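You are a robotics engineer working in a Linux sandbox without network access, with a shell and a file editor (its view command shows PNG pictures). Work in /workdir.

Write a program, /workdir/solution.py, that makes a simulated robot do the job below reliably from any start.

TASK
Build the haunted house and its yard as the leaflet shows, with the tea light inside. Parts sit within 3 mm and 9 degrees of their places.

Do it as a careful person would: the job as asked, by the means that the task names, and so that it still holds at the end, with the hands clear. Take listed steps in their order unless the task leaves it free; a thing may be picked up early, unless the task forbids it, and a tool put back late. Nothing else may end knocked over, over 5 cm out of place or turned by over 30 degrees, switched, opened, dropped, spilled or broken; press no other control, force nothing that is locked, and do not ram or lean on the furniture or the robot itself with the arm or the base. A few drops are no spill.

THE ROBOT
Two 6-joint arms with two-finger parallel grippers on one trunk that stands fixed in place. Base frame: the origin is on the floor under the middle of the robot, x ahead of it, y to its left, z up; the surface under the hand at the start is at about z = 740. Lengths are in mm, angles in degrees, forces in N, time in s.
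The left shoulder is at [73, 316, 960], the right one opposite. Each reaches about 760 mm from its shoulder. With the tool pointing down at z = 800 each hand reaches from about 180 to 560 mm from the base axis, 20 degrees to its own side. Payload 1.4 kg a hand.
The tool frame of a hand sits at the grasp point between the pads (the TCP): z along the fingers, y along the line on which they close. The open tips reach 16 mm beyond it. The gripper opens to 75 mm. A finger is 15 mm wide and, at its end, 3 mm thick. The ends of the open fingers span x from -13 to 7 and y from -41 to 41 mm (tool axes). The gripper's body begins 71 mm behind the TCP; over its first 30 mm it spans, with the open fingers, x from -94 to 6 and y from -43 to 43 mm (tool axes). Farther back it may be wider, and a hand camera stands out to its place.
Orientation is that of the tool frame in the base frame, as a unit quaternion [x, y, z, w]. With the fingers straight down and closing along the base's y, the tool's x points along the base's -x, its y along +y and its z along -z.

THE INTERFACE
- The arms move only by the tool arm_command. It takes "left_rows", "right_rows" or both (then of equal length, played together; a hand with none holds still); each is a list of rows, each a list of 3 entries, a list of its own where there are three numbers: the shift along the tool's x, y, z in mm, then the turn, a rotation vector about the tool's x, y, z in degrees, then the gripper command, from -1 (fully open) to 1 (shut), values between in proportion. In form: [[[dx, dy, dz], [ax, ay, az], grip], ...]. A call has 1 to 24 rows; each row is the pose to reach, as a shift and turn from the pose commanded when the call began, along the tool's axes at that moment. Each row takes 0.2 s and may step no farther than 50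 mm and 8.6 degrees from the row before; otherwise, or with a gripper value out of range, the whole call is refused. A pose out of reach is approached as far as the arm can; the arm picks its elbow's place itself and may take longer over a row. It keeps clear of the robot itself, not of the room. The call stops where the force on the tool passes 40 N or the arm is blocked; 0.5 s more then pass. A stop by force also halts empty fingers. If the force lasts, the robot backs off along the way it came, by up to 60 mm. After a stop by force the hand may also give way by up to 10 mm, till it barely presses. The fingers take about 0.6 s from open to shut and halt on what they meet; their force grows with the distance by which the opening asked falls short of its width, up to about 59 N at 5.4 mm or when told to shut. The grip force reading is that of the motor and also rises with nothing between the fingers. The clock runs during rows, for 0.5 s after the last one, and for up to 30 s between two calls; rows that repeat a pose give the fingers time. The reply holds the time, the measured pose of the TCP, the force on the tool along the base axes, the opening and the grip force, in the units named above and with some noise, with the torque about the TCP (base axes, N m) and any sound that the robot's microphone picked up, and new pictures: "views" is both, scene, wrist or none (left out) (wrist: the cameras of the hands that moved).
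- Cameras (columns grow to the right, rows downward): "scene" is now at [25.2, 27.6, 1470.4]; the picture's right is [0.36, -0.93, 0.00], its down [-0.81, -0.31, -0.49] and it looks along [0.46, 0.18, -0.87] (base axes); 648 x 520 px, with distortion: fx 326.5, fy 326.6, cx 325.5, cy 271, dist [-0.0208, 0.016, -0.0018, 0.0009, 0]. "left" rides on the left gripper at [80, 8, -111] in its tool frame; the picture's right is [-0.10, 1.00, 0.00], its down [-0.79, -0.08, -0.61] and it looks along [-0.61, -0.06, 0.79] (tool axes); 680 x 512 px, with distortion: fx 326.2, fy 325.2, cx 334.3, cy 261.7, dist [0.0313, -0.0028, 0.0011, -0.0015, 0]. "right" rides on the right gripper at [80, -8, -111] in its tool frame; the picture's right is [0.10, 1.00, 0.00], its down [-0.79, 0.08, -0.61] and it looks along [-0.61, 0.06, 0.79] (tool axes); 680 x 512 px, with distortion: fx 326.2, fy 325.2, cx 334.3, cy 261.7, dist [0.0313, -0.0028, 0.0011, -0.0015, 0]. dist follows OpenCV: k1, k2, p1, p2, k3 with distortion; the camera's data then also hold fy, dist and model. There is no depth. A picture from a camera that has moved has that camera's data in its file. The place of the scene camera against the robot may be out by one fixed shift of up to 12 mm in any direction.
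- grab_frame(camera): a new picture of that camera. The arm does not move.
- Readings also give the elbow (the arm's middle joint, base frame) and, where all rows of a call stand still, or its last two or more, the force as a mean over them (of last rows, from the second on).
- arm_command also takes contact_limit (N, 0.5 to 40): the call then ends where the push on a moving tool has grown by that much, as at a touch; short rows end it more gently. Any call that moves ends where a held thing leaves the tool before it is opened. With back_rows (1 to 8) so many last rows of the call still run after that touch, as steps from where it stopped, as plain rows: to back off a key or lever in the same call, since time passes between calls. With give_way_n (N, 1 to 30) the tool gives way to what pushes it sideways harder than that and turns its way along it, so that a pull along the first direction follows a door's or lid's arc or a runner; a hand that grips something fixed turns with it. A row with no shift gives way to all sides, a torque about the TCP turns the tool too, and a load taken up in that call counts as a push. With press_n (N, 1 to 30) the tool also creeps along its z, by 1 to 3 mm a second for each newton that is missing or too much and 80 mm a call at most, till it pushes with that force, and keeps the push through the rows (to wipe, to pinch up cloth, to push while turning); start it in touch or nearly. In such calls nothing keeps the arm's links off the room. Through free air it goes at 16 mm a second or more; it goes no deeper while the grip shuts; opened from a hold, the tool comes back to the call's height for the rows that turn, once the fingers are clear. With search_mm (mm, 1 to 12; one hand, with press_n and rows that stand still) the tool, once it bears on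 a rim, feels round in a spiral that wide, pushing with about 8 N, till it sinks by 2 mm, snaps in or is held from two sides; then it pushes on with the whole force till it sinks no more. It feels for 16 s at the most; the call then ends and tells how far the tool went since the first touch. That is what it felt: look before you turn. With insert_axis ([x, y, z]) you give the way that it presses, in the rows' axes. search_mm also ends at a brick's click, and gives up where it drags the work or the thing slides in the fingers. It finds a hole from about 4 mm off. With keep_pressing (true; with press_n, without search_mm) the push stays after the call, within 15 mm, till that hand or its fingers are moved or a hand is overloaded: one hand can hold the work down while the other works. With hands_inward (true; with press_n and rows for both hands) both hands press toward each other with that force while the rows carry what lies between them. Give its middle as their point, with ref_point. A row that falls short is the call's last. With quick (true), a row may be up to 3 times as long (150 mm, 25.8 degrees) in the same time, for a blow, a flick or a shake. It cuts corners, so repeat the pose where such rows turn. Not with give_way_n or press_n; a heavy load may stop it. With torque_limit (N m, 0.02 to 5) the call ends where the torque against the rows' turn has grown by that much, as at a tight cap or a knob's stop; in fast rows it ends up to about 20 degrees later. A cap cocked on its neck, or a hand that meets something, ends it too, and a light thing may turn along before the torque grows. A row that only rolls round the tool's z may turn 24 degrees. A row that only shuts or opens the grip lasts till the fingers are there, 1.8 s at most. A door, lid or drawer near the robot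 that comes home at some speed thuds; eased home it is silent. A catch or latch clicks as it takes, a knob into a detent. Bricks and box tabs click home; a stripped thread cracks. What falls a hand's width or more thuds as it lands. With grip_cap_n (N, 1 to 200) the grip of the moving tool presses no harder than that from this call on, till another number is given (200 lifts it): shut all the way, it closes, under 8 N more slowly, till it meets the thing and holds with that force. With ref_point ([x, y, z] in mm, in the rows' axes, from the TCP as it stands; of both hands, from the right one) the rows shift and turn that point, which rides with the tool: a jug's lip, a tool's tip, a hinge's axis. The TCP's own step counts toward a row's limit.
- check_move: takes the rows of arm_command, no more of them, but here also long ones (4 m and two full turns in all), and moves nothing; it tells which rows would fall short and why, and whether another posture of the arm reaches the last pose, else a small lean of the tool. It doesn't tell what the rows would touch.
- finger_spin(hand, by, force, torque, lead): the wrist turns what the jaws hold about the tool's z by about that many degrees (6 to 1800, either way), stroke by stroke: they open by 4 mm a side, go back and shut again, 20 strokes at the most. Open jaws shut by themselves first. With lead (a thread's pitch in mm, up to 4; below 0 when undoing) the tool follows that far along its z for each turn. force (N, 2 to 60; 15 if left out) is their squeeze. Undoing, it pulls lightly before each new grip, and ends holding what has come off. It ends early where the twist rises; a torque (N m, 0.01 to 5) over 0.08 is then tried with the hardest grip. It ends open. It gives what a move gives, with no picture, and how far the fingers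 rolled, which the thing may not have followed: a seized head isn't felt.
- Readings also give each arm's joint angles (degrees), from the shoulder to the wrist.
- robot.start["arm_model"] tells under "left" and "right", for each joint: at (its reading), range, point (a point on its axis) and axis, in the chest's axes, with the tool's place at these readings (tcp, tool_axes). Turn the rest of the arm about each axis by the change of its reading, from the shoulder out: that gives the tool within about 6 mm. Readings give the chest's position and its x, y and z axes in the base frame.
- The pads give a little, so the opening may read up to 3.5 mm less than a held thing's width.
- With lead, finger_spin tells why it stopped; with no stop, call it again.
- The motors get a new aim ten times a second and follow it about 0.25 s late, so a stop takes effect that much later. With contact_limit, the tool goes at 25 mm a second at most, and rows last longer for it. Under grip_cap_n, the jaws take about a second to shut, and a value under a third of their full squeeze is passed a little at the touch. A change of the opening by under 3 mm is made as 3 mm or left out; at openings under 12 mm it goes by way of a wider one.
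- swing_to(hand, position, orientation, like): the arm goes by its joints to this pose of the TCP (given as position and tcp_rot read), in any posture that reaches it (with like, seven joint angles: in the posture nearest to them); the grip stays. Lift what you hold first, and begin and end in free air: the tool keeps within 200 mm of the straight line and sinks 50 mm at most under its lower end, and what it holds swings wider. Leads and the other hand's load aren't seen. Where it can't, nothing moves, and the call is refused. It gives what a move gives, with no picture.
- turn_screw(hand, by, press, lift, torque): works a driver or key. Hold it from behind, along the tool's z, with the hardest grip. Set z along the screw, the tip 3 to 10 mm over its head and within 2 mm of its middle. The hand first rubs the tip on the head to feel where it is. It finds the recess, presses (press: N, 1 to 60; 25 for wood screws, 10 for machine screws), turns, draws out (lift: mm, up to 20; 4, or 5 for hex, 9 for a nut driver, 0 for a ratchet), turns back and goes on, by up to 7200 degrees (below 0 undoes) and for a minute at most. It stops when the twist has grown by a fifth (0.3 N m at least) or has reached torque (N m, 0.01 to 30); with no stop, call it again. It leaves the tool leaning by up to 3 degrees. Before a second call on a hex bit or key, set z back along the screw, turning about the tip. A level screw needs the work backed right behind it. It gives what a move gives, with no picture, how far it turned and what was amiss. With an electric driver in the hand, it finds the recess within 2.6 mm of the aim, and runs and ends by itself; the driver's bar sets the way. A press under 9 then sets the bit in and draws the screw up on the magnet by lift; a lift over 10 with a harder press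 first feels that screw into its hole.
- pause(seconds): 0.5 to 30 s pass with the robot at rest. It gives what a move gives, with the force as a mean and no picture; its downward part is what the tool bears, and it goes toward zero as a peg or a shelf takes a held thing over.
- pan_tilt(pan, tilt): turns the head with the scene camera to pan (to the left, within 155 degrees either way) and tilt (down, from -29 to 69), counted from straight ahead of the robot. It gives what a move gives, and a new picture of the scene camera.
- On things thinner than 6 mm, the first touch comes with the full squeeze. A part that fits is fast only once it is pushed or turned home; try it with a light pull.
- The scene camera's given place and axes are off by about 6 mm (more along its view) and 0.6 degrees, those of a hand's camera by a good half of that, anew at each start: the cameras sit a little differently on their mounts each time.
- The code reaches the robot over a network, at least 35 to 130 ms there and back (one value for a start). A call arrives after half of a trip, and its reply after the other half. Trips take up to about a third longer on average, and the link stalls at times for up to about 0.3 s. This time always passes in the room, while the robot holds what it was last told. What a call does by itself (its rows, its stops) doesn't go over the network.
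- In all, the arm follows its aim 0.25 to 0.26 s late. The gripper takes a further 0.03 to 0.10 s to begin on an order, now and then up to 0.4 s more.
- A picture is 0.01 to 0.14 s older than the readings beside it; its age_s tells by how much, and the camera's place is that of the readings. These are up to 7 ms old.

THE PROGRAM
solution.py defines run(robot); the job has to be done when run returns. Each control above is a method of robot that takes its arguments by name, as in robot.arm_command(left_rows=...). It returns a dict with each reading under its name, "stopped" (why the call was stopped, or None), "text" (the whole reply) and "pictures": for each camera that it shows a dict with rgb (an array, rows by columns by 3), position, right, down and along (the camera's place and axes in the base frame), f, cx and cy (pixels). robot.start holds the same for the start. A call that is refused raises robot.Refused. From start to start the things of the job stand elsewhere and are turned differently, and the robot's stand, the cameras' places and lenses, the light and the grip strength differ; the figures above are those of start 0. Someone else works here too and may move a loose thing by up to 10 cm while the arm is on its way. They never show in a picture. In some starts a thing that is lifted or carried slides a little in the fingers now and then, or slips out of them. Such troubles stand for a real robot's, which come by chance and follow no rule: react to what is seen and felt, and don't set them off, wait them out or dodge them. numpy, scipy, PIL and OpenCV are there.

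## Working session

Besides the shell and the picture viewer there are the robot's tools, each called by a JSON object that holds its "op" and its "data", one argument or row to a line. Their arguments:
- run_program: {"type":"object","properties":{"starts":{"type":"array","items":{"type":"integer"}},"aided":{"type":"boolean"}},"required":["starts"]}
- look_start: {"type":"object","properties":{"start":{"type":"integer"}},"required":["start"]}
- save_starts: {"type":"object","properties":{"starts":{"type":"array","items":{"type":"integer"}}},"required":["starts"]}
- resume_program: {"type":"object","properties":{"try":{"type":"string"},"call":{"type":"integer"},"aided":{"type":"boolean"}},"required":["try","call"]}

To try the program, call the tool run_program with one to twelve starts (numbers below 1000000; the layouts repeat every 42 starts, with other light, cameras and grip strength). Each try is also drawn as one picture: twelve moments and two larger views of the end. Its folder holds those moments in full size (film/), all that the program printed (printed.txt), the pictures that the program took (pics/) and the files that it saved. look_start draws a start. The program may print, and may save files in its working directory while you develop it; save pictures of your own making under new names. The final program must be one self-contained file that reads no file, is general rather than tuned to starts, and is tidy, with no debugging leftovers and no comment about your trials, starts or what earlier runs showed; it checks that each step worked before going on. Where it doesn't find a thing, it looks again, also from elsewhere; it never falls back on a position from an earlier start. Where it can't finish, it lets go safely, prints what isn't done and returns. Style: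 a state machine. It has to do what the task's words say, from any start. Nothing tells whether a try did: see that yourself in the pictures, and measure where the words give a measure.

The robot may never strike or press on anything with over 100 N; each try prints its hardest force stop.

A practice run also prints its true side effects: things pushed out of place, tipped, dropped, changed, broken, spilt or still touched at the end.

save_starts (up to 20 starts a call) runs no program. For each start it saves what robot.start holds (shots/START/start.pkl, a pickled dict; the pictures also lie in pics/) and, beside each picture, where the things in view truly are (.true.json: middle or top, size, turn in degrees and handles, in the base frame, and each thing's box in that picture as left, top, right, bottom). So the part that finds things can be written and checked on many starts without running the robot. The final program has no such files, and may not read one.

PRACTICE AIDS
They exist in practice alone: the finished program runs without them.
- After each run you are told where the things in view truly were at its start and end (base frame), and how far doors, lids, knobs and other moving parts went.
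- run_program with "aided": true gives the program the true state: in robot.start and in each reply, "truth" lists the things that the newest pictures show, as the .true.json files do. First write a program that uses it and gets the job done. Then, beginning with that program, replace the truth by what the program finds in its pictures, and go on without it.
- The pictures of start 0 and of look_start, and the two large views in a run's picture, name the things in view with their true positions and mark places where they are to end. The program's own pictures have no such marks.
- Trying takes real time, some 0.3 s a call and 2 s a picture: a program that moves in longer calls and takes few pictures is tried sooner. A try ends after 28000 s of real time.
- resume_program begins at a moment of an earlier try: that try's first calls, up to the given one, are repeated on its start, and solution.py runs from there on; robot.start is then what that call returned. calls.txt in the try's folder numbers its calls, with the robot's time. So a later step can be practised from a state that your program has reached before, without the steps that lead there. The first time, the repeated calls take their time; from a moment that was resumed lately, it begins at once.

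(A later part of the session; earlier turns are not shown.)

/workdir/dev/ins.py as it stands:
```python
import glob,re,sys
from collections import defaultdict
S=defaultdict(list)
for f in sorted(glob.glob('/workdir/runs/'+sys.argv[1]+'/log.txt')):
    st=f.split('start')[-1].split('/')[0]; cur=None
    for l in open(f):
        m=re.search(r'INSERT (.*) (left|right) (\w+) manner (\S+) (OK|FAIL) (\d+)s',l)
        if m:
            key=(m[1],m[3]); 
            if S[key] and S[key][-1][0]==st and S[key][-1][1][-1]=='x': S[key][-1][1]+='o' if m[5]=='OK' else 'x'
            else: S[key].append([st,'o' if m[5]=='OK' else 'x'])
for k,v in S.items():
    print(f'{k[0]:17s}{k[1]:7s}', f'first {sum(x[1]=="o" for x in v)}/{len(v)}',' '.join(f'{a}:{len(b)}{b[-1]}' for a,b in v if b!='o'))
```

{"op": "run_program", "data": {
  "starts": [690,682,672,680,683,703,689,713,694,677,674,693]
}}

```text
start 690: the program ran to its end; ended at 1270 s after 736 calls; force stops 0; side effects: none; picture: runs/049_start690/film.png
truly, at the start (base frame, mm): yard base middle [465.0, 15.0, 746.0], turned 10.0 degrees; side wall middle [430.0, 353.0, 783.0], turned -90.0 degrees; side wall middle [430.0, 217.0, 783.0], turned -90.0 degrees; window gable middle [590.0, 217.0, 805.0], turned -90.0 degrees; door gable middle [590.0, 353.0, 805.0], turned -90.0 degrees; chimney ridge middle [365.0, 339.0, 775.0], turned -90.0 degrees; bat cutout middle [365.0, 205.0, 765.0], turned -90.0 degrees; forked tree middle [505.0, 345.0, 800.0], turned -90.0 degrees; tall tree middle [505.0, 225.0, 805.0], turned -90.0 degrees; gravestone cutout middle [521.0, -161.0, 768.0], turned -89.0 degrees; gravestone cutout middle [523.0, -296.0, 768.0], turned -89.0 degrees; ghost cutout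 middle [522.0, -231.0, 777.0], turned -89.0 degrees; yard pumpkin middle [524.0, -364.0, 770.0], turned -89.0 degrees; picket fence middle [592.0, -205.0, 767.0], turned -89.0 degrees; picket fence middle [594.0, -325.0, 767.0], turned -89.0 degrees; roof board middle [422.0, -193.0, 763.0], turned -89.0 degrees
truly, at the end (base frame, mm): yard base middle [413.0, 16.0, 746.0], turned 12.0 degrees; side wall middle [329.0, 41.0, 783.0], turned 102.0 degrees; side wall middle [411.0, 58.0, 783.0], turned 102.0 degrees; window gable middle [361.0, 91.0, 806.0], turned 12.0 degrees; door gable middle [379.0, 9.0, 806.0], turned 12.0 degrees; chimney ridge middle [372.0, 40.0, 875.0], turned 102.0 degrees; bat cutout middle [383.0, -11.0, 880.0], turned 12.0 degrees; forked tree middle [474.0, 85.0, 800.0], turned 12.0 degrees; tall tree middle [474.0, 85.0, 813.0], turned 102.0 degrees; gravestone cutout middle [463.0, 8.0, 768.0], turned 12.0 degrees; gravestone cutout middle [506.0, 17.0, 768.0], turned 11.0 degrees; ghost cutout middle [340.0, -53.0, 777.0], turned 12.0 degrees; yard pumpkin middle [446.0, -37.0, 770.0], turned 12.0 degrees; picket fence middle [364.0, -93.0, 768.0], turned 12.0 degrees; picket fence middle [501.0, -64.0, 768.0], turned 12.0 degrees; roof board middle [330.0, 41.0, 848.0], turned -168.0 degrees
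33 calibrate: the base is not where it was
65 calibrate: the base is not where it was
187 pick: the left roof board is not where it was
1270 The haunted house and its yard are built.

start 682: the program ran to its end; ended at 908 s after 576 calls; force stops 0; side effects: none; picture: runs/049_start682/film.png
truly, at the start (base frame, mm): yard base middle [525.0, 110.0, 746.0], turned -90.0 degrees; side wall middle [420.0, 458.0, 783.0], turned -88.0 degrees; side wall middle [426.0, 322.0, 783.0], turned -88.0 degrees; window gable middle [586.0, 329.0, 805.0], turned -88.0 degrees; door gable middle [580.0, 465.0, 805.0], turned -88.0 degrees; chimney ridge middle [356.0, 442.0, 775.0], turned -88.0 degrees; bat cutout middle [361.0, 308.0, 765.0], turned -88.0 degrees; forked tree middle [495.0, 453.0, 800.0], turned -88.0 degrees; gravestone cutout middle [521.0, -70.0, 768.0], turned -90.0 degrees; gravestone cutout middle [521.0, -205.0, 768.0], turned -90.0 degrees; ghost cutout middle [521.0, -140.0, 777.0], turned -90.0 degrees; yard pumpkin middle [521.0, -273.0, 770.0], turned -90.0 degrees; picket fence middle [591.0, -115.0, 767.0], turned -90.0 degrees; picket fence middle [591.0, -235.0, 767.0], turned -90.0 degrees; roof board middle [441.0, -66.0, 763.0], turned -105.0 degrees; roof board middle [421.0, -192.0, 763.0], turned -90.0 degrees
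truly, at the end (base frame, mm): yard base middle [402.0, 106.0, 746.0], turned -99.0 degrees; side wall middle [456.0, 175.0, 783.0], turned -9.0 degrees; side wall middle [442.0, 92.0, 783.0], turned -9.0 degrees; window gable middle [491.0, 127.0, 806.0], turned -99.0 degrees; door gable middle [408.0, 141.0, 806.0], turned -99.0 degrees; chimney ridge middle [440.0, 135.0, 875.0], turned -9.0 degrees; bat cutout middle [388.0, 144.0, 880.0], turned -97.0 degrees; forked tree middle [444.0, 24.0, 800.0], turned -99.0 degrees; tall tree middle [444.0, 25.0, 813.0], turned -9.0 degrees; gravestone cutout middle [376.0, 62.0, 768.0], turned -99.0 degrees; gravestone cutout middle [369.0, 19.0, 768.0], turned -99.0 degrees; ghost cutout middle [365.0, 199.0, 777.0], turned -100.0 degrees; yard pumpkin middle [341.0, 94.0, 770.0], turned -99.0 degrees; picket fence middle [319.0, 191.0, 768.0], turned -99.0 degrees; picket fence middle [296.0, 53.0, 768.0], turned -99.0 degrees; roof board middle [442.0, 94.0, 848.0], turned -99.0 degrees
908 The haunted house and its yard are built.

start 672: the program ran to its end; ended at 1008 s after 656 calls; force stops 0; side effects: none; picture: runs/049_start672/film.png
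truly, at the start (base frame, mm): yard base middle [504.0, 149.0, 746.0], turned -89.0 degrees; side wall middle [386.0, 512.0, 783.0], turned -90.0 degrees; side wall middle [385.0, 376.0, 783.0], turned -90.0 degrees; window gable middle [545.0, 375.0, 805.0], turned -90.0 degrees; door gable middle [546.0, 511.0, 805.0], turned -90.0 degrees; chimney ridge middle [321.0, 499.0, 775.0], turned -90.0 degrees; bat cutout middle [320.0, 364.0, 765.0], turned -90.0 degrees; forked tree middle [461.0, 503.0, 800.0], turned -90.0 degrees; tall tree middle [460.0, 383.0, 805.0], turned -90.0 degrees; gravestone cutout middle [465.0, -10.0, 768.0], turned -90.0 degrees; gravestone cutout middle [465.0, -145.0, 768.0], turned -90.0 degrees; ghost cutout middle [465.0, -80.0, 777.0], turned -90.0 degrees; yard pumpkin middle [465.0, -213.0, 770.0], turned -90.0 degrees; picket fence middle [535.0, -55.0, 767.0], turned -90.0 degrees; picket fence middle [535.0, -175.0, 767.0], turned -90.0 degrees; roof board middle [310.0, -12.0, 763.0], turned 175.0 degrees
truly, at the end (base frame, mm): yard base middle [386.0, 149.0, 746.0], turned -88.0 degrees; side wall middle [425.0, 227.0, 783.0], turned 2.0 degrees; side wall middle [428.0, 144.0, 783.0], turned 2.0 degrees; window gable middle [469.0, 187.0, 806.0], turned -88.0 degrees; door gable middle [385.0, 184.0, 806.0], turned -88.0 degrees; chimney ridge middle [417.0, 185.0, 875.0], turned 2.0 degrees; bat cutout middle [365.0, 183.0, 880.0], turned -88.0 degrees; forked tree middle [444.0, 77.0, 800.0], turned -88.0 degrees; tall tree middle [444.0, 77.0, 813.0], turned 2.0 degrees; gravestone cutout middle [370.0, 100.0, 768.0], turned -88.0 degrees; gravestone cutout middle [372.0, 56.0, 768.0], turned -88.0 degrees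; ghost cutout middle [331.0, 231.0, 777.0], turned -88.0 degrees; yard pumpkin middle [329.0, 124.0, 770.0], turned -88.0 degrees; picket fence middle [287.0, 215.0, 768.0], turned -88.0 degrees; picket fence middle [293.0, 75.0, 768.0], turned -88.0 degrees; roof board middle [428.0, 145.0, 848.0], turned -88.0 degrees
294 pick: the left rack is not where it was
1008 The haunted house and its yard are built.

start 680: the program ran to its end; ended at 881 s after 599 calls; force stops 0; side effects: none; picture: runs/049_start680/film.png
truly, at the start (base frame, mm): yard base middle [475.0, 10.0, 746.0], turned -90.0 degrees; side wall middle [393.0, 349.0, 783.0], turned -90.0 degrees; side wall middle [393.0, 213.0, 783.0], turned -90.0 degrees; window gable middle [553.0, 213.0, 805.0], turned -90.0 degrees; door gable middle [553.0, 349.0, 805.0], turned -90.0 degrees; chimney ridge middle [328.0, 336.0, 775.0], turned -90.0 degrees; bat cutout middle [328.0, 201.0, 765.0], turned -90.0 degrees; forked tree middle [468.0, 341.0, 800.0], turned -90.0 degrees; tall tree middle [468.0, 221.0, 805.0], turned -90.0 degrees; gravestone cutout middle [465.0, -160.0, 768.0], turned -90.0 degrees; gravestone cutout middle [465.0, -295.0, 768.0], turned -90.0 degrees; ghost cutout middle [465.0, -230.0, 777.0], turned -90.0 degrees; yard pumpkin middle [465.0, -363.0, 770.0], turned -90.0 degrees; picket fence middle [535.0, -205.0, 767.0], turned -90.0 degrees; picket fence middle [535.0, -325.0, 767.0], turned -90.0 degrees; roof board middle [387.0, -138.0, 763.0], turned -83.0 degrees
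truly, at the end (base frame, mm): yard base middle [472.0, 10.0, 746.0], turned -90.0 degrees; side wall middle [514.0, 88.0, 783.0], turned 0.0 degrees; side wall middle [514.0, 4.0, 783.0], turned 0.0 degrees; window gable middle [556.0, 46.0, 806.0], turned -90.0 degrees; door gable middle [472.0, 46.0, 806.0], turned -90.0 degrees; chimney ridge middle [504.0, 46.0, 875.0], turned 0.0 degrees; bat cutout middle [452.0, 45.0, 880.0], turned -90.0 degrees; forked tree middle [528.0, -63.0, 800.0], turned -90.0 degrees; tall tree middle [528.0, -63.0, 813.0], turned 0.0 degrees; gravestone cutout middle [455.0, -38.0, 768.0], turned -90.0 degrees; gravestone cutout middle [455.0, -82.0, 768.0], turned -90.0 degrees; ghost cutout middle [420.0, 95.0, 777.0], turned -90.0 degrees; yard pumpkin middle [414.0, -12.0, 770.0], turned -90.0 degrees; picket fence middle [376.0, 79.0, 768.0], turned -90.0 degrees; picket fence middle [377.0, -60.0, 768.0], turned -90.0 degrees; roof board middle [513.0, 86.0, 848.0], turned 90.0 degrees
881 The haunted house and its yard are built.

start 683: the program ran to its end; ended at 995 s after 626 calls; force stops 0; side effects: none; picture: runs/049_start683/film.png
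truly, at the start (base frame, mm): yard base middle [500.0, 45.0, 746.0], turned 10.0 degrees; side wall middle [430.0, 403.0, 783.0], turned -90.0 degrees; side wall middle [430.0, 267.0, 783.0], turned -90.0 degrees; window gable middle [590.0, 267.0, 805.0], turned -90.0 degrees; door gable middle [590.0, 403.0, 805.0], turned -90.0 degrees; chimney ridge middle [365.0, 389.0, 775.0], turned -90.0 degrees; bat cutout middle [365.0, 255.0, 765.0], turned -90.0 degrees; forked tree middle [505.0, 395.0, 800.0], turned -90.0 degrees; tall tree middle [505.0, 275.0, 805.0], turned -90.0 degrees; gravestone cutout middle [499.0, -127.0, 768.0], turned -90.0 degrees; gravestone cutout middle [499.0, -262.0, 768.0], turned -90.0 degrees; ghost cutout middle [499.0, -197.0, 777.0], turned -90.0 degrees; yard pumpkin middle [498.0, -330.0, 770.0], turned -90.0 degrees; picket fence middle [569.0, -173.0, 767.0], turned -90.0 degrees; picket fence middle [568.0, -293.0, 767.0], turned -90.0 degrees; roof board middle [396.0, -122.0, 763.0], turned 61.0 degrees
truly, at the end (base frame, mm): yard base middle [382.0, 44.0, 746.0], turned 19.0 degrees; side wall middle [295.0, 59.0, 783.0], turned 109.0 degrees; side wall middle [375.0, 86.0, 783.0], turned 109.0 degrees; window gable middle [322.0, 113.0, 806.0], turned 19.0 degrees; door gable middle [349.0, 33.0, 806.0], turned 19.0 degrees; chimney ridge middle [338.0, 64.0, 875.0], turned 109.0 degrees; bat cutout middle [355.0, 14.0, 880.0], turned 19.0 degrees; forked tree middle [434.0, 120.0, 800.0], turned 19.0 degrees; tall tree middle [435.0, 120.0, 813.0], turned 108.0 degrees; gravestone cutout middle [433.0, 42.0, 768.0], turned 19.0 degrees; gravestone cutout middle [475.0, 57.0, 768.0], turned 19.0 degrees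; ghost cutout middle [318.0, -32.0, 777.0], turned 18.0 degrees; yard pumpkin middle [421.0, -4.0, 770.0], turned 19.0 degrees; picket fence middle [346.0, -69.0, 768.0], turned 19.0 degrees; picket fence middle [479.0, -25.0, 768.0], turned 19.0 degrees; roof board middle [373.0, 86.0, 848.0], turned 19.0 degrees
994 The haunted house and its yard are built.

start 703: the program ran to its end; ended at 1051 s after 691 calls; force stops 0; side effects: none; picture: runs/049_start703/film.png
truly, at the start (base frame, mm): yard base middle [539.0, -42.0, 746.0], turned 4.0 degrees; side wall middle [404.0, 310.0, 783.0], turned -88.0 degrees; side wall middle [410.0, 174.0, 783.0], turned -88.0 degrees; window gable middle [569.0, 181.0, 805.0], turned -88.0 degrees; door gable middle [564.0, 317.0, 805.0], turned -88.0 degrees; chimney ridge middle [339.0, 293.0, 775.0], turned -88.0 degrees; bat cutout middle [345.0, 159.0, 765.0], turned -88.0 degrees; forked tree middle [479.0, 305.0, 800.0], turned -88.0 degrees; tall tree middle [484.0, 185.0, 805.0], turned -88.0 degrees; gravestone cutout middle [515.0, -210.0, 768.0], turned -90.0 degrees; gravestone cutout middle [515.0, -345.0, 768.0], turned -90.0 degrees; ghost cutout middle [515.0, -280.0, 777.0], turned -90.0 degrees; yard pumpkin middle [515.0, -413.0, 770.0], turned -90.0 degrees; picket fence middle [585.0, -255.0, 767.0], turned -90.0 degrees; roof board middle [421.0, -200.0, 763.0], turned -50.0 degrees; roof board middle [415.0, -332.0, 763.0], turned -90.0 degrees
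truly, at the end (base frame, mm): yard base middle [370.0, -34.0, 746.0], turned 2.0 degrees; side wall middle [292.0, 6.0, 783.0], turned 92.0 degrees; side wall middle [376.0, 9.0, 783.0], turned 92.0 degrees; window gable middle [333.0, 49.0, 806.0], turned 2.0 degrees; door gable middle [335.0, -35.0, 806.0], turned 2.0 degrees; chimney ridge middle [334.0, -2.0, 875.0], turned 92.0 degrees; bat cutout middle [336.0, -55.0, 880.0], turned 2.0 degrees; forked tree middle [442.0, 23.0, 800.0], turned 2.0 degrees; tall tree middle [442.0, 23.0, 813.0], turned 92.0 degrees; gravestone cutout middle [419.0, -51.0, 768.0], turned 2.0 degrees; gravestone cutout middle [463.0, -49.0, 768.0], turned 2.0 degrees; ghost cutout middle [287.0, -88.0, 777.0], turned 2.0 degrees; yard pumpkin middle [394.0, -91.0, 770.0], turned 1.0 degrees; picket fence middle [304.0, -132.0, 768.0], turned 2.0 degrees; picket fence middle [443.0, -128.0, 768.0], turned 2.0 degrees; roof board middle [374.0, 8.0, 848.0], turned 2.0 degrees
124 examine: the tea light is not where it was
793 fit: the right gravestone does not go in
1051 The haunted house and its yard are built.

start 689: the program ran to its end; ended at 882 s after 589 calls; force stops 0; side effects: none; picture: runs/049_start689/film.png
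truly, at the start (base frame, mm): yard base middle [447.0, 67.0, 746.0], turned -87.0 degrees; side wall middle [313.0, 413.0, 783.0], turned -91.0 degrees; side wall middle [311.0, 277.0, 783.0], turned -91.0 degrees; window gable middle [471.0, 275.0, 805.0], turned -91.0 degrees; door gable middle [473.0, 411.0, 805.0], turned -91.0 degrees; chimney ridge middle [248.0, 401.0, 775.0], turned -91.0 degrees; bat cutout middle [246.0, 266.0, 765.0], turned -91.0 degrees; forked tree middle [388.0, 404.0, 800.0], turned -91.0 degrees; tall tree middle [386.0, 284.0, 805.0], turned -91.0 degrees; gravestone cutout middle [397.0, -105.0, 768.0], turned -89.0 degrees; gravestone cutout middle [400.0, -240.0, 768.0], turned -89.0 degrees; ghost cutout middle [399.0, -175.0, 777.0], turned -89.0 degrees; yard pumpkin middle [401.0, -308.0, 770.0], turned -89.0 degrees; picket fence middle [468.0, -149.0, 767.0], turned -89.0 degrees; picket fence middle [471.0, -269.0, 767.0], turned -89.0 degrees; roof board middle [298.0, -137.0, 763.0], turned -89.0 degrees
truly, at the end (base frame, mm): yard base middle [446.0, 66.0, 746.0], turned -87.0 degrees; side wall middle [485.0, 145.0, 783.0], turned -177.0 degrees; side wall middle [488.0, 61.0, 783.0], turned 3.0 degrees; window gable middle [528.0, 105.0, 806.0], turned -87.0 degrees; door gable middle [445.0, 101.0, 806.0], turned -87.0 degrees; chimney ridge middle [477.0, 103.0, 875.0], turned 2.0 degrees; bat cutout middle [425.0, 101.0, 880.0], turned -88.0 degrees; forked tree middle [504.0, -5.0, 800.0], turned -87.0 degrees; tall tree middle [504.0, -5.0, 813.0], turned 3.0 degrees; gravestone cutout middle [430.0, 17.0, 768.0], turned -88.0 degrees; gravestone cutout middle [432.0, -27.0, 768.0], turned -87.0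 degrees; ghost cutout middle [390.0, 149.0, 777.0], turned -88.0 degrees; yard pumpkin middle [389.0, 41.0, 770.0], turned -87.0 degrees; picket fence middle [347.0, 132.0, 768.0], turned -87.0 degrees; picket fence middle [353.0, -8.0, 768.0], turned -87.0 degrees; roof board middle [488.0, 63.0, 848.0], turned -88.0 degrees
360 pick: the right roof board is not where it was
882 The haunted house and its yard are built.

start 713: the program ran to its end; ended at 914 s after 578 calls; force stops 0; side effects: none; picture: runs/049_start713/film.png
truly, at the start (base frame, mm): yard base middle [525.0, 110.0, 746.0], turned -90.0 degrees; side wall middle [422.0, 451.0, 783.0], turned -91.0 degrees; side wall middle [420.0, 315.0, 783.0], turned -91.0 degrees; window gable middle [580.0, 312.0, 805.0], turned -91.0 degrees; door gable middle [582.0, 448.0, 805.0], turned -91.0 degrees; chimney ridge middle [357.0, 439.0, 775.0], turned -91.0 degrees; bat cutout middle [354.0, 304.0, 765.0], turned -91.0 degrees; forked tree middle [497.0, 442.0, 800.0], turned -91.0 degrees; tall tree middle [495.0, 322.0, 805.0], turned -91.0 degrees; gravestone cutout middle [500.0, -69.0, 768.0], turned -92.0 degrees; gravestone cutout middle [496.0, -204.0, 768.0], turned -92.0 degrees; ghost cutout middle [498.0, -139.0, 777.0], turned -92.0 degrees; yard pumpkin middle [494.0, -272.0, 770.0], turned -92.0 degrees; picket fence middle [569.0, -116.0, 767.0], turned -92.0 degrees; picket fence middle [565.0, -236.0, 767.0], turned -92.0 degrees; roof board middle [411.0, -72.0, 763.0], turned 11.0 degrees
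truly, at the end (base frame, mm): yard base middle [403.0, 109.0, 746.0], turned -79.0 degrees; side wall middle [429.0, 192.0, 783.0], turned 11.0 degrees; side wall middle [445.0, 110.0, 783.0], turned 11.0 degrees; window gable middle [478.0, 159.0, 806.0], turned -79.0 degrees; door gable middle [396.0, 143.0, 806.0], turned -79.0 degrees; chimney ridge middle [428.0, 149.0, 875.0], turned 11.0 degrees; bat cutout middle [376.0, 140.0, 880.0], turned -79.0 degrees; forked tree middle [471.0, 47.0, 800.0], turned -79.0 degrees; tall tree middle [471.0, 46.0, 813.0], turned 11.0 degrees; gravestone cutout middle [394.0, 58.0, 768.0], turned -79.0 degrees; gravestone cutout middle [402.0, 15.0, 768.0], turned -79.0 degrees; ghost cutout middle [335.0, 183.0, 777.0], turned -79.0 degrees; yard pumpkin middle [350.0, 76.0, 770.0], turned -79.0 degrees; picket fence middle [295.0, 160.0, 768.0], turned -79.0 degrees; picket fence middle [321.0, 22.0, 768.0], turned -79.0 degrees; roof board middle [444.0, 111.0, 848.0], turned -79.0 degrees
358 pick: the left roof board is not where it was
914 The haunted house and its yard are built.

start 694: the program ran to its end; ended at 972 s after 621 calls; force stops 0; side effects: none; picture: runs/049_start694/film.png
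truly, at the start (base frame, mm): yard base middle [535.0, 162.0, 746.0], turned -92.0 degrees; side wall middle [442.0, 499.0, 783.0], turned -91.0 degrees; side wall middle [440.0, 363.0, 783.0], turned -91.0 degrees; window gable middle [600.0, 360.0, 805.0], turned -91.0 degrees; door gable middle [602.0, 496.0, 805.0], turned -91.0 degrees; chimney ridge middle [377.0, 486.0, 775.0], turned -91.0 degrees; bat cutout middle [375.0, 352.0, 765.0], turned -91.0 degrees; forked tree middle [517.0, 490.0, 800.0], turned -91.0 degrees; tall tree middle [515.0, 370.0, 805.0], turned -91.0 degrees; gravestone cutout middle [513.0, -6.0, 768.0], turned -88.0 degrees; gravestone cutout middle [517.0, -141.0, 768.0], turned -88.0 degrees; ghost cutout middle [515.0, -76.0, 777.0], turned -88.0 degrees; yard pumpkin middle [519.0, -208.0, 770.0], turned -88.0 degrees; picket fence middle [584.0, -48.0, 767.0], turned -88.0 degrees; picket fence middle [588.0, -168.0, 767.0], turned -88.0 degrees; roof board middle [334.0, -11.0, 762.0], turned 177.0 degrees
truly, at the end (base frame, mm): yard base middle [445.0, 163.0, 746.0], turned -93.0 degrees; side wall middle [491.0, 238.0, 783.0], turned -3.0 degrees; side wall middle [487.0, 155.0, 783.0], turned -3.0 degrees; window gable middle [531.0, 194.0, 806.0], turned -93.0 degrees; door gable middle [447.0, 199.0, 806.0], turned -93.0 degrees; chimney ridge middle [480.0, 197.0, 875.0], turned -3.0 degrees; bat cutout middle [427.0, 200.0, 880.0], turned -93.0 degrees; forked tree middle [497.0, 87.0, 800.0], turned -93.0 degrees; tall tree middle [497.0, 87.0, 813.0], turned -3.0 degrees; gravestone cutout middle [425.0, 116.0, 768.0], turned -93.0 degrees; gravestone cutout middle [423.0, 72.0, 768.0], turned -93.0 degrees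; ghost cutout middle [398.0, 251.0, 777.0], turned -93.0 degrees; yard pumpkin middle [386.0, 144.0, 770.0], turned -93.0 degrees; picket fence middle [353.0, 238.0, 768.0], turned -93.0 degrees; picket fence middle [346.0, 98.0, 768.0], turned -93.0 degrees; roof board middle [488.0, 156.0, 848.0], turned -93.0 degrees
972 The haunted house and its yard are built.

start 677: the program ran to its end; ended at 1181 s after 687 calls; force stops 0; side effects: none; picture: runs/049_start677/film.png
truly, at the start (base frame, mm): yard base middle [450.0, 129.0, 746.0], turned -177.0 degrees; side wall middle [439.0, 464.0, 783.0], turned -88.0 degrees; side wall middle [443.0, 328.0, 783.0], turned -88.0 degrees; window gable middle [603.0, 333.0, 805.0], turned -88.0 degrees; door gable middle [599.0, 469.0, 805.0], turned -88.0 degrees; chimney ridge middle [374.0, 449.0, 775.0], turned -88.0 degrees; bat cutout middle [378.0, 314.0, 765.0], turned -88.0 degrees; forked tree middle [514.0, 459.0, 800.0], turned -88.0 degrees; tall tree middle [518.0, 339.0, 805.0], turned -88.0 degrees; gravestone cutout middle [526.0, -62.0, 768.0], turned -99.0 degrees; gravestone cutout middle [505.0, -195.0, 768.0], turned -99.0 degrees; ghost cutout middle [515.0, -131.0, 777.0], turned -99.0 degrees; yard pumpkin middle [494.0, -263.0, 770.0], turned -99.0 degrees; picket fence middle [588.0, -117.0, 767.0], turned -99.0 degrees; picket fence middle [569.0, -236.0, 767.0], turned -99.0 degrees; roof board middle [422.0, -76.0, 763.0], turned -99.0 degrees
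truly, at the end (base frame, mm): yard base middle [401.0, 110.0, 746.0], turned -178.0 degrees; side wall middle [480.0, 70.0, 783.0], turned -88.0 degrees; side wall middle [396.0, 67.0, 783.0], turned -88.0 degrees; window gable middle [440.0, 27.0, 806.0], turned -178.0 degrees; door gable middle [436.0, 111.0, 806.0], turned -178.0 degrees; chimney ridge middle [437.0, 78.0, 875.0], turned -87.0 degrees; bat cutout middle [435.0, 131.0, 880.0], turned -178.0 degrees; forked tree middle [329.0, 52.0, 800.0], turned -178.0 degrees; tall tree middle [329.0, 52.0, 813.0], turned -88.0 degrees; gravestone cutout middle [353.0, 126.0, 768.0], turned -178.0 degrees; gravestone cutout middle [309.0, 124.0, 768.0], turned -178.0 degrees; ghost cutout middle [485.0, 165.0, 777.0], turned -178.0 degrees; yard pumpkin middle [377.0, 167.0, 770.0], turned -178.0 degrees; picket fence middle [468.0, 208.0, 768.0], turned -178.0 degrees; picket fence middle [328.0, 203.0, 768.0], turned -178.0 degrees; roof board middle [422.0, -76.0, 763.0], turned -99.0 degrees
387 plan: no way to move the left roof board
387 plan: no way to move the left roof board
410 plan: no way to move the left roof board
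428 plan: no way to move the left roof board
453 plan: no way to move the left roof board
472 plan: no way to move the left roof board
492 plan: no way to move the left roof board
512 plan: no way to move the left roof board
523 not found: left roof board
1181 Not done: left roof board

start 674: the program ran to its end; ended at 1102 s after 777 calls; force stops 0; side effects: none; picture: runs/049_start674/film.png
truly, at the start (base frame, mm): yard base middle [486.0, 149.0, 746.0], turned -90.0 degrees; side wall middle [375.0, 499.0, 783.0], turned -91.0 degrees; side wall middle [373.0, 363.0, 783.0], turned -91.0 degrees; window gable middle [533.0, 361.0, 805.0], turned -91.0 degrees; door gable middle [535.0, 497.0, 805.0], turned -91.0 degrees; chimney ridge middle [310.0, 487.0, 775.0], turned -91.0 degrees; bat cutout middle [308.0, 352.0, 765.0], turned -91.0 degrees; forked tree middle [450.0, 490.0, 800.0], turned -91.0 degrees; tall tree middle [448.0, 370.0, 805.0], turned -91.0 degrees; gravestone cutout middle [439.0, -18.0, 768.0], turned -87.0 degrees; gravestone cutout middle [446.0, -153.0, 768.0], turned -87.0 degrees; ghost cutout middle [443.0, -88.0, 777.0], turned -87.0 degrees; yard pumpkin middle [450.0, -221.0, 770.0], turned -87.0 degrees; picket fence middle [511.0, -59.0, 767.0], turned -87.0 degrees; picket fence middle [518.0, -179.0, 767.0], turned -87.0 degrees; roof board middle [341.0, -53.0, 763.0], turned -87.0 degrees
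truly, at the end (base frame, mm): yard base middle [485.0, 150.0, 746.0], turned -90.0 degrees; side wall middle [528.0, 226.0, 783.0], turned 180.0 degrees; side wall middle [528.0, 142.0, 783.0], turned 0.0 degrees; window gable middle [570.0, 184.0, 806.0], turned -90.0 degrees; door gable middle [486.0, 184.0, 806.0], turned -90.0 degrees; chimney ridge middle [518.0, 185.0, 875.0], turned 0.0 degrees; bat cutout middle [466.0, 185.0, 880.0], turned -90.0 degrees; forked tree middle [540.0, 76.0, 800.0], turned -90.0 degrees; tall tree middle [540.0, 76.0, 813.0], turned 0.0 degrees; gravestone cutout middle [467.0, 102.0, 768.0], turned -90.0 degrees; gravestone cutout middle [467.0, 58.0, 768.0], turned -90.0 degrees; ghost cutout middle [434.0, 235.0, 777.0], turned -90.0 degrees; yard pumpkin middle [427.0, 128.0, 770.0], turned -90.0 degrees; picket fence middle [390.0, 220.0, 768.0], turned -90.0 degrees; picket fence middle [389.0, 80.0, 768.0], turned -90.0 degrees; roof board middle [527.0, 144.0, 848.0], turned -90.0 degrees
154 fit: the tea light does not go in
1102 The haunted house and its yard are built.

start 693: the program ran to its end; ended at 886 s after 576 calls; force stops 0; side effects: none; picture: runs/049_start693/film.png
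truly, at the start (base frame, mm): yard base middle [455.0, 167.0, 746.0], turned -89.0 degrees; side wall middle [339.0, 518.0, 783.0], turned -92.0 degrees; side wall middle [333.0, 382.0, 783.0], turned -92.0 degrees; window gable middle [493.0, 376.0, 805.0], turned -92.0 degrees; door gable middle [499.0, 512.0, 805.0], turned -92.0 degrees; chimney ridge middle [274.0, 507.0, 775.0], turned -92.0 degrees; bat cutout middle [268.0, 373.0, 765.0], turned -92.0 degrees; forked tree middle [414.0, 507.0, 800.0], turned -92.0 degrees; tall tree middle [409.0, 387.0, 805.0], turned -92.0 degrees; gravestone cutout middle [415.0, -10.0, 768.0], turned -90.0 degrees; gravestone cutout middle [415.0, -145.0, 768.0], turned -90.0 degrees; ghost cutout middle [415.0, -80.0, 777.0], turned -90.0 degrees; yard pumpkin middle [415.0, -213.0, 770.0], turned -90.0 degrees; picket fence middle [485.0, -55.0, 767.0], turned -90.0 degrees; picket fence middle [485.0, -175.0, 767.0], turned -90.0 degrees; roof board middle [309.0, -25.0, 763.0], turned 170.0 degrees
truly, at the end (base frame, mm): yard base middle [453.0, 167.0, 746.0], turned -88.0 degrees; side wall middle [493.0, 245.0, 783.0], turned -179.0 degrees; side wall middle [495.0, 161.0, 783.0], turned 1.0 degrees; window gable middle [536.0, 204.0, 806.0], turned -89.0 degrees; door gable middle [452.0, 202.0, 806.0], turned -89.0 degrees; chimney ridge middle [485.0, 203.0, 875.0], turned 1.0 degrees; bat cutout middle [432.0, 202.0, 880.0], turned -89.0 degrees; forked tree middle [510.0, 94.0, 800.0], turned 92.0 degrees; tall tree middle [510.0, 94.0, 813.0], turned 2.0 degrees; gravestone cutout middle [437.0, 119.0, 768.0], turned -88.0 degrees; gravestone cutout middle [438.0, 75.0, 768.0], turned -88.0 degrees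; ghost cutout middle [399.0, 251.0, 777.0], turned -88.0 degrees; yard pumpkin middle [396.0, 143.0, 770.0], turned -89.0 degrees; picket fence middle [355.0, 234.0, 768.0], turned -88.0 degrees; picket fence middle [359.0, 95.0, 768.0], turned -88.0 degrees; roof board middle [493.0, 244.0, 848.0], turned 91.0 degrees
886 The haunted house and its yard are built.
```

```bash
cd /workdir/dev; python3 ins.py '049_*' | tail -30; grep PRINT /workdir/runs/049_start677/log.txt | head -20; ls /workdir/runs/049_start677 | head -50
```

```text
right roof board flat    first 3/3 
tea light        recess  first 11/12 674:4o
left wall        slot    first 11/12 690:3o
right wall       slot    first 12/12 
window gable     lap     first 12/12 
door gable       lap     first 12/12 
ridge            lap     first 12/12 
left roof board  pegs    first 10/11 703:3o
right roof board pegs    first 12/12 
bat              lap     first 12/12 
forked tree      slot    first 15/15 
tall tree        lap     first 12/12 
left gravestone  slot    first 13/14 672:2o
right gravestone slot    first 11/12 703:4o
pumpkin          slot    first 21/21 
ghost            slot    first 16/17 680:2o
left fence       slot    first 13/13 
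right fence      slot    first 12/12 
window gable     slot    first 1/1 
ridge            slot    first 0/1 674:3o
tea light        flat    first 2/2 
 386.7 #242 PRINT plan: no way to move the left roof board
 386.7 #243 PRINT plan: no way to move the left roof board
 410.5 #250 PRINT plan: no way to move the left roof board
 428.3 #256 PRINT plan: no way to move the left roof board
 452.6 #262 PRINT plan: no way to move the left roof board
 471.9 #268 PRINT plan: no way to move the left roof board
 492.1 #274 PRINT plan: no way to move the left roof board
 511.7 #280 PRINT plan: no way to move the left roof board
 522.9 #282 PRINT not found: left roof board
1180.6 #687 PRINT Not done: left roof board
calls.pkl
calls.txt
ck_0026.pkl
ck_0037.pkl
ck_0050.pkl
ck_0057.pkl
ck_0075.pkl
ck_0082.pkl
ck_0105.pkl
ck_0112.pkl
ck_0135.pkl
ck_0144.pkl
ck_0168.pkl
ck_0179.pkl
ck_0215.pkl
ck_0223.pkl
ck_0242.pkl
ck_0243.pkl
ck_0250.pkl
ck_0256.pkl
ck_0262.pkl
ck_0268.pkl
ck_0274.pkl
ck_0280.pkl
ck_0284.pkl
ck_0292.pkl
ck_0330.pkl
ck_0339.pkl
ck_0355.pkl
ck_0361.pkl
ck_0380.pkl
ck_0387.pkl
ck_0408.pkl
ck_0417.pkl
ck_0437.pkl
ck_0446.pkl
ck_0467.pkl
ck_0475.pkl
ck_0498.pkl
ck_0508.pkl
ck_0528.pkl
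ck_0537.pkl
ck_0560.pkl
ck_0568.pkl
ck_0587.pkl
ck_0598.pkl
ck_0620.pkl
ck_0629.pkl
ck_0647.pkl
ck_0656.pkl
```

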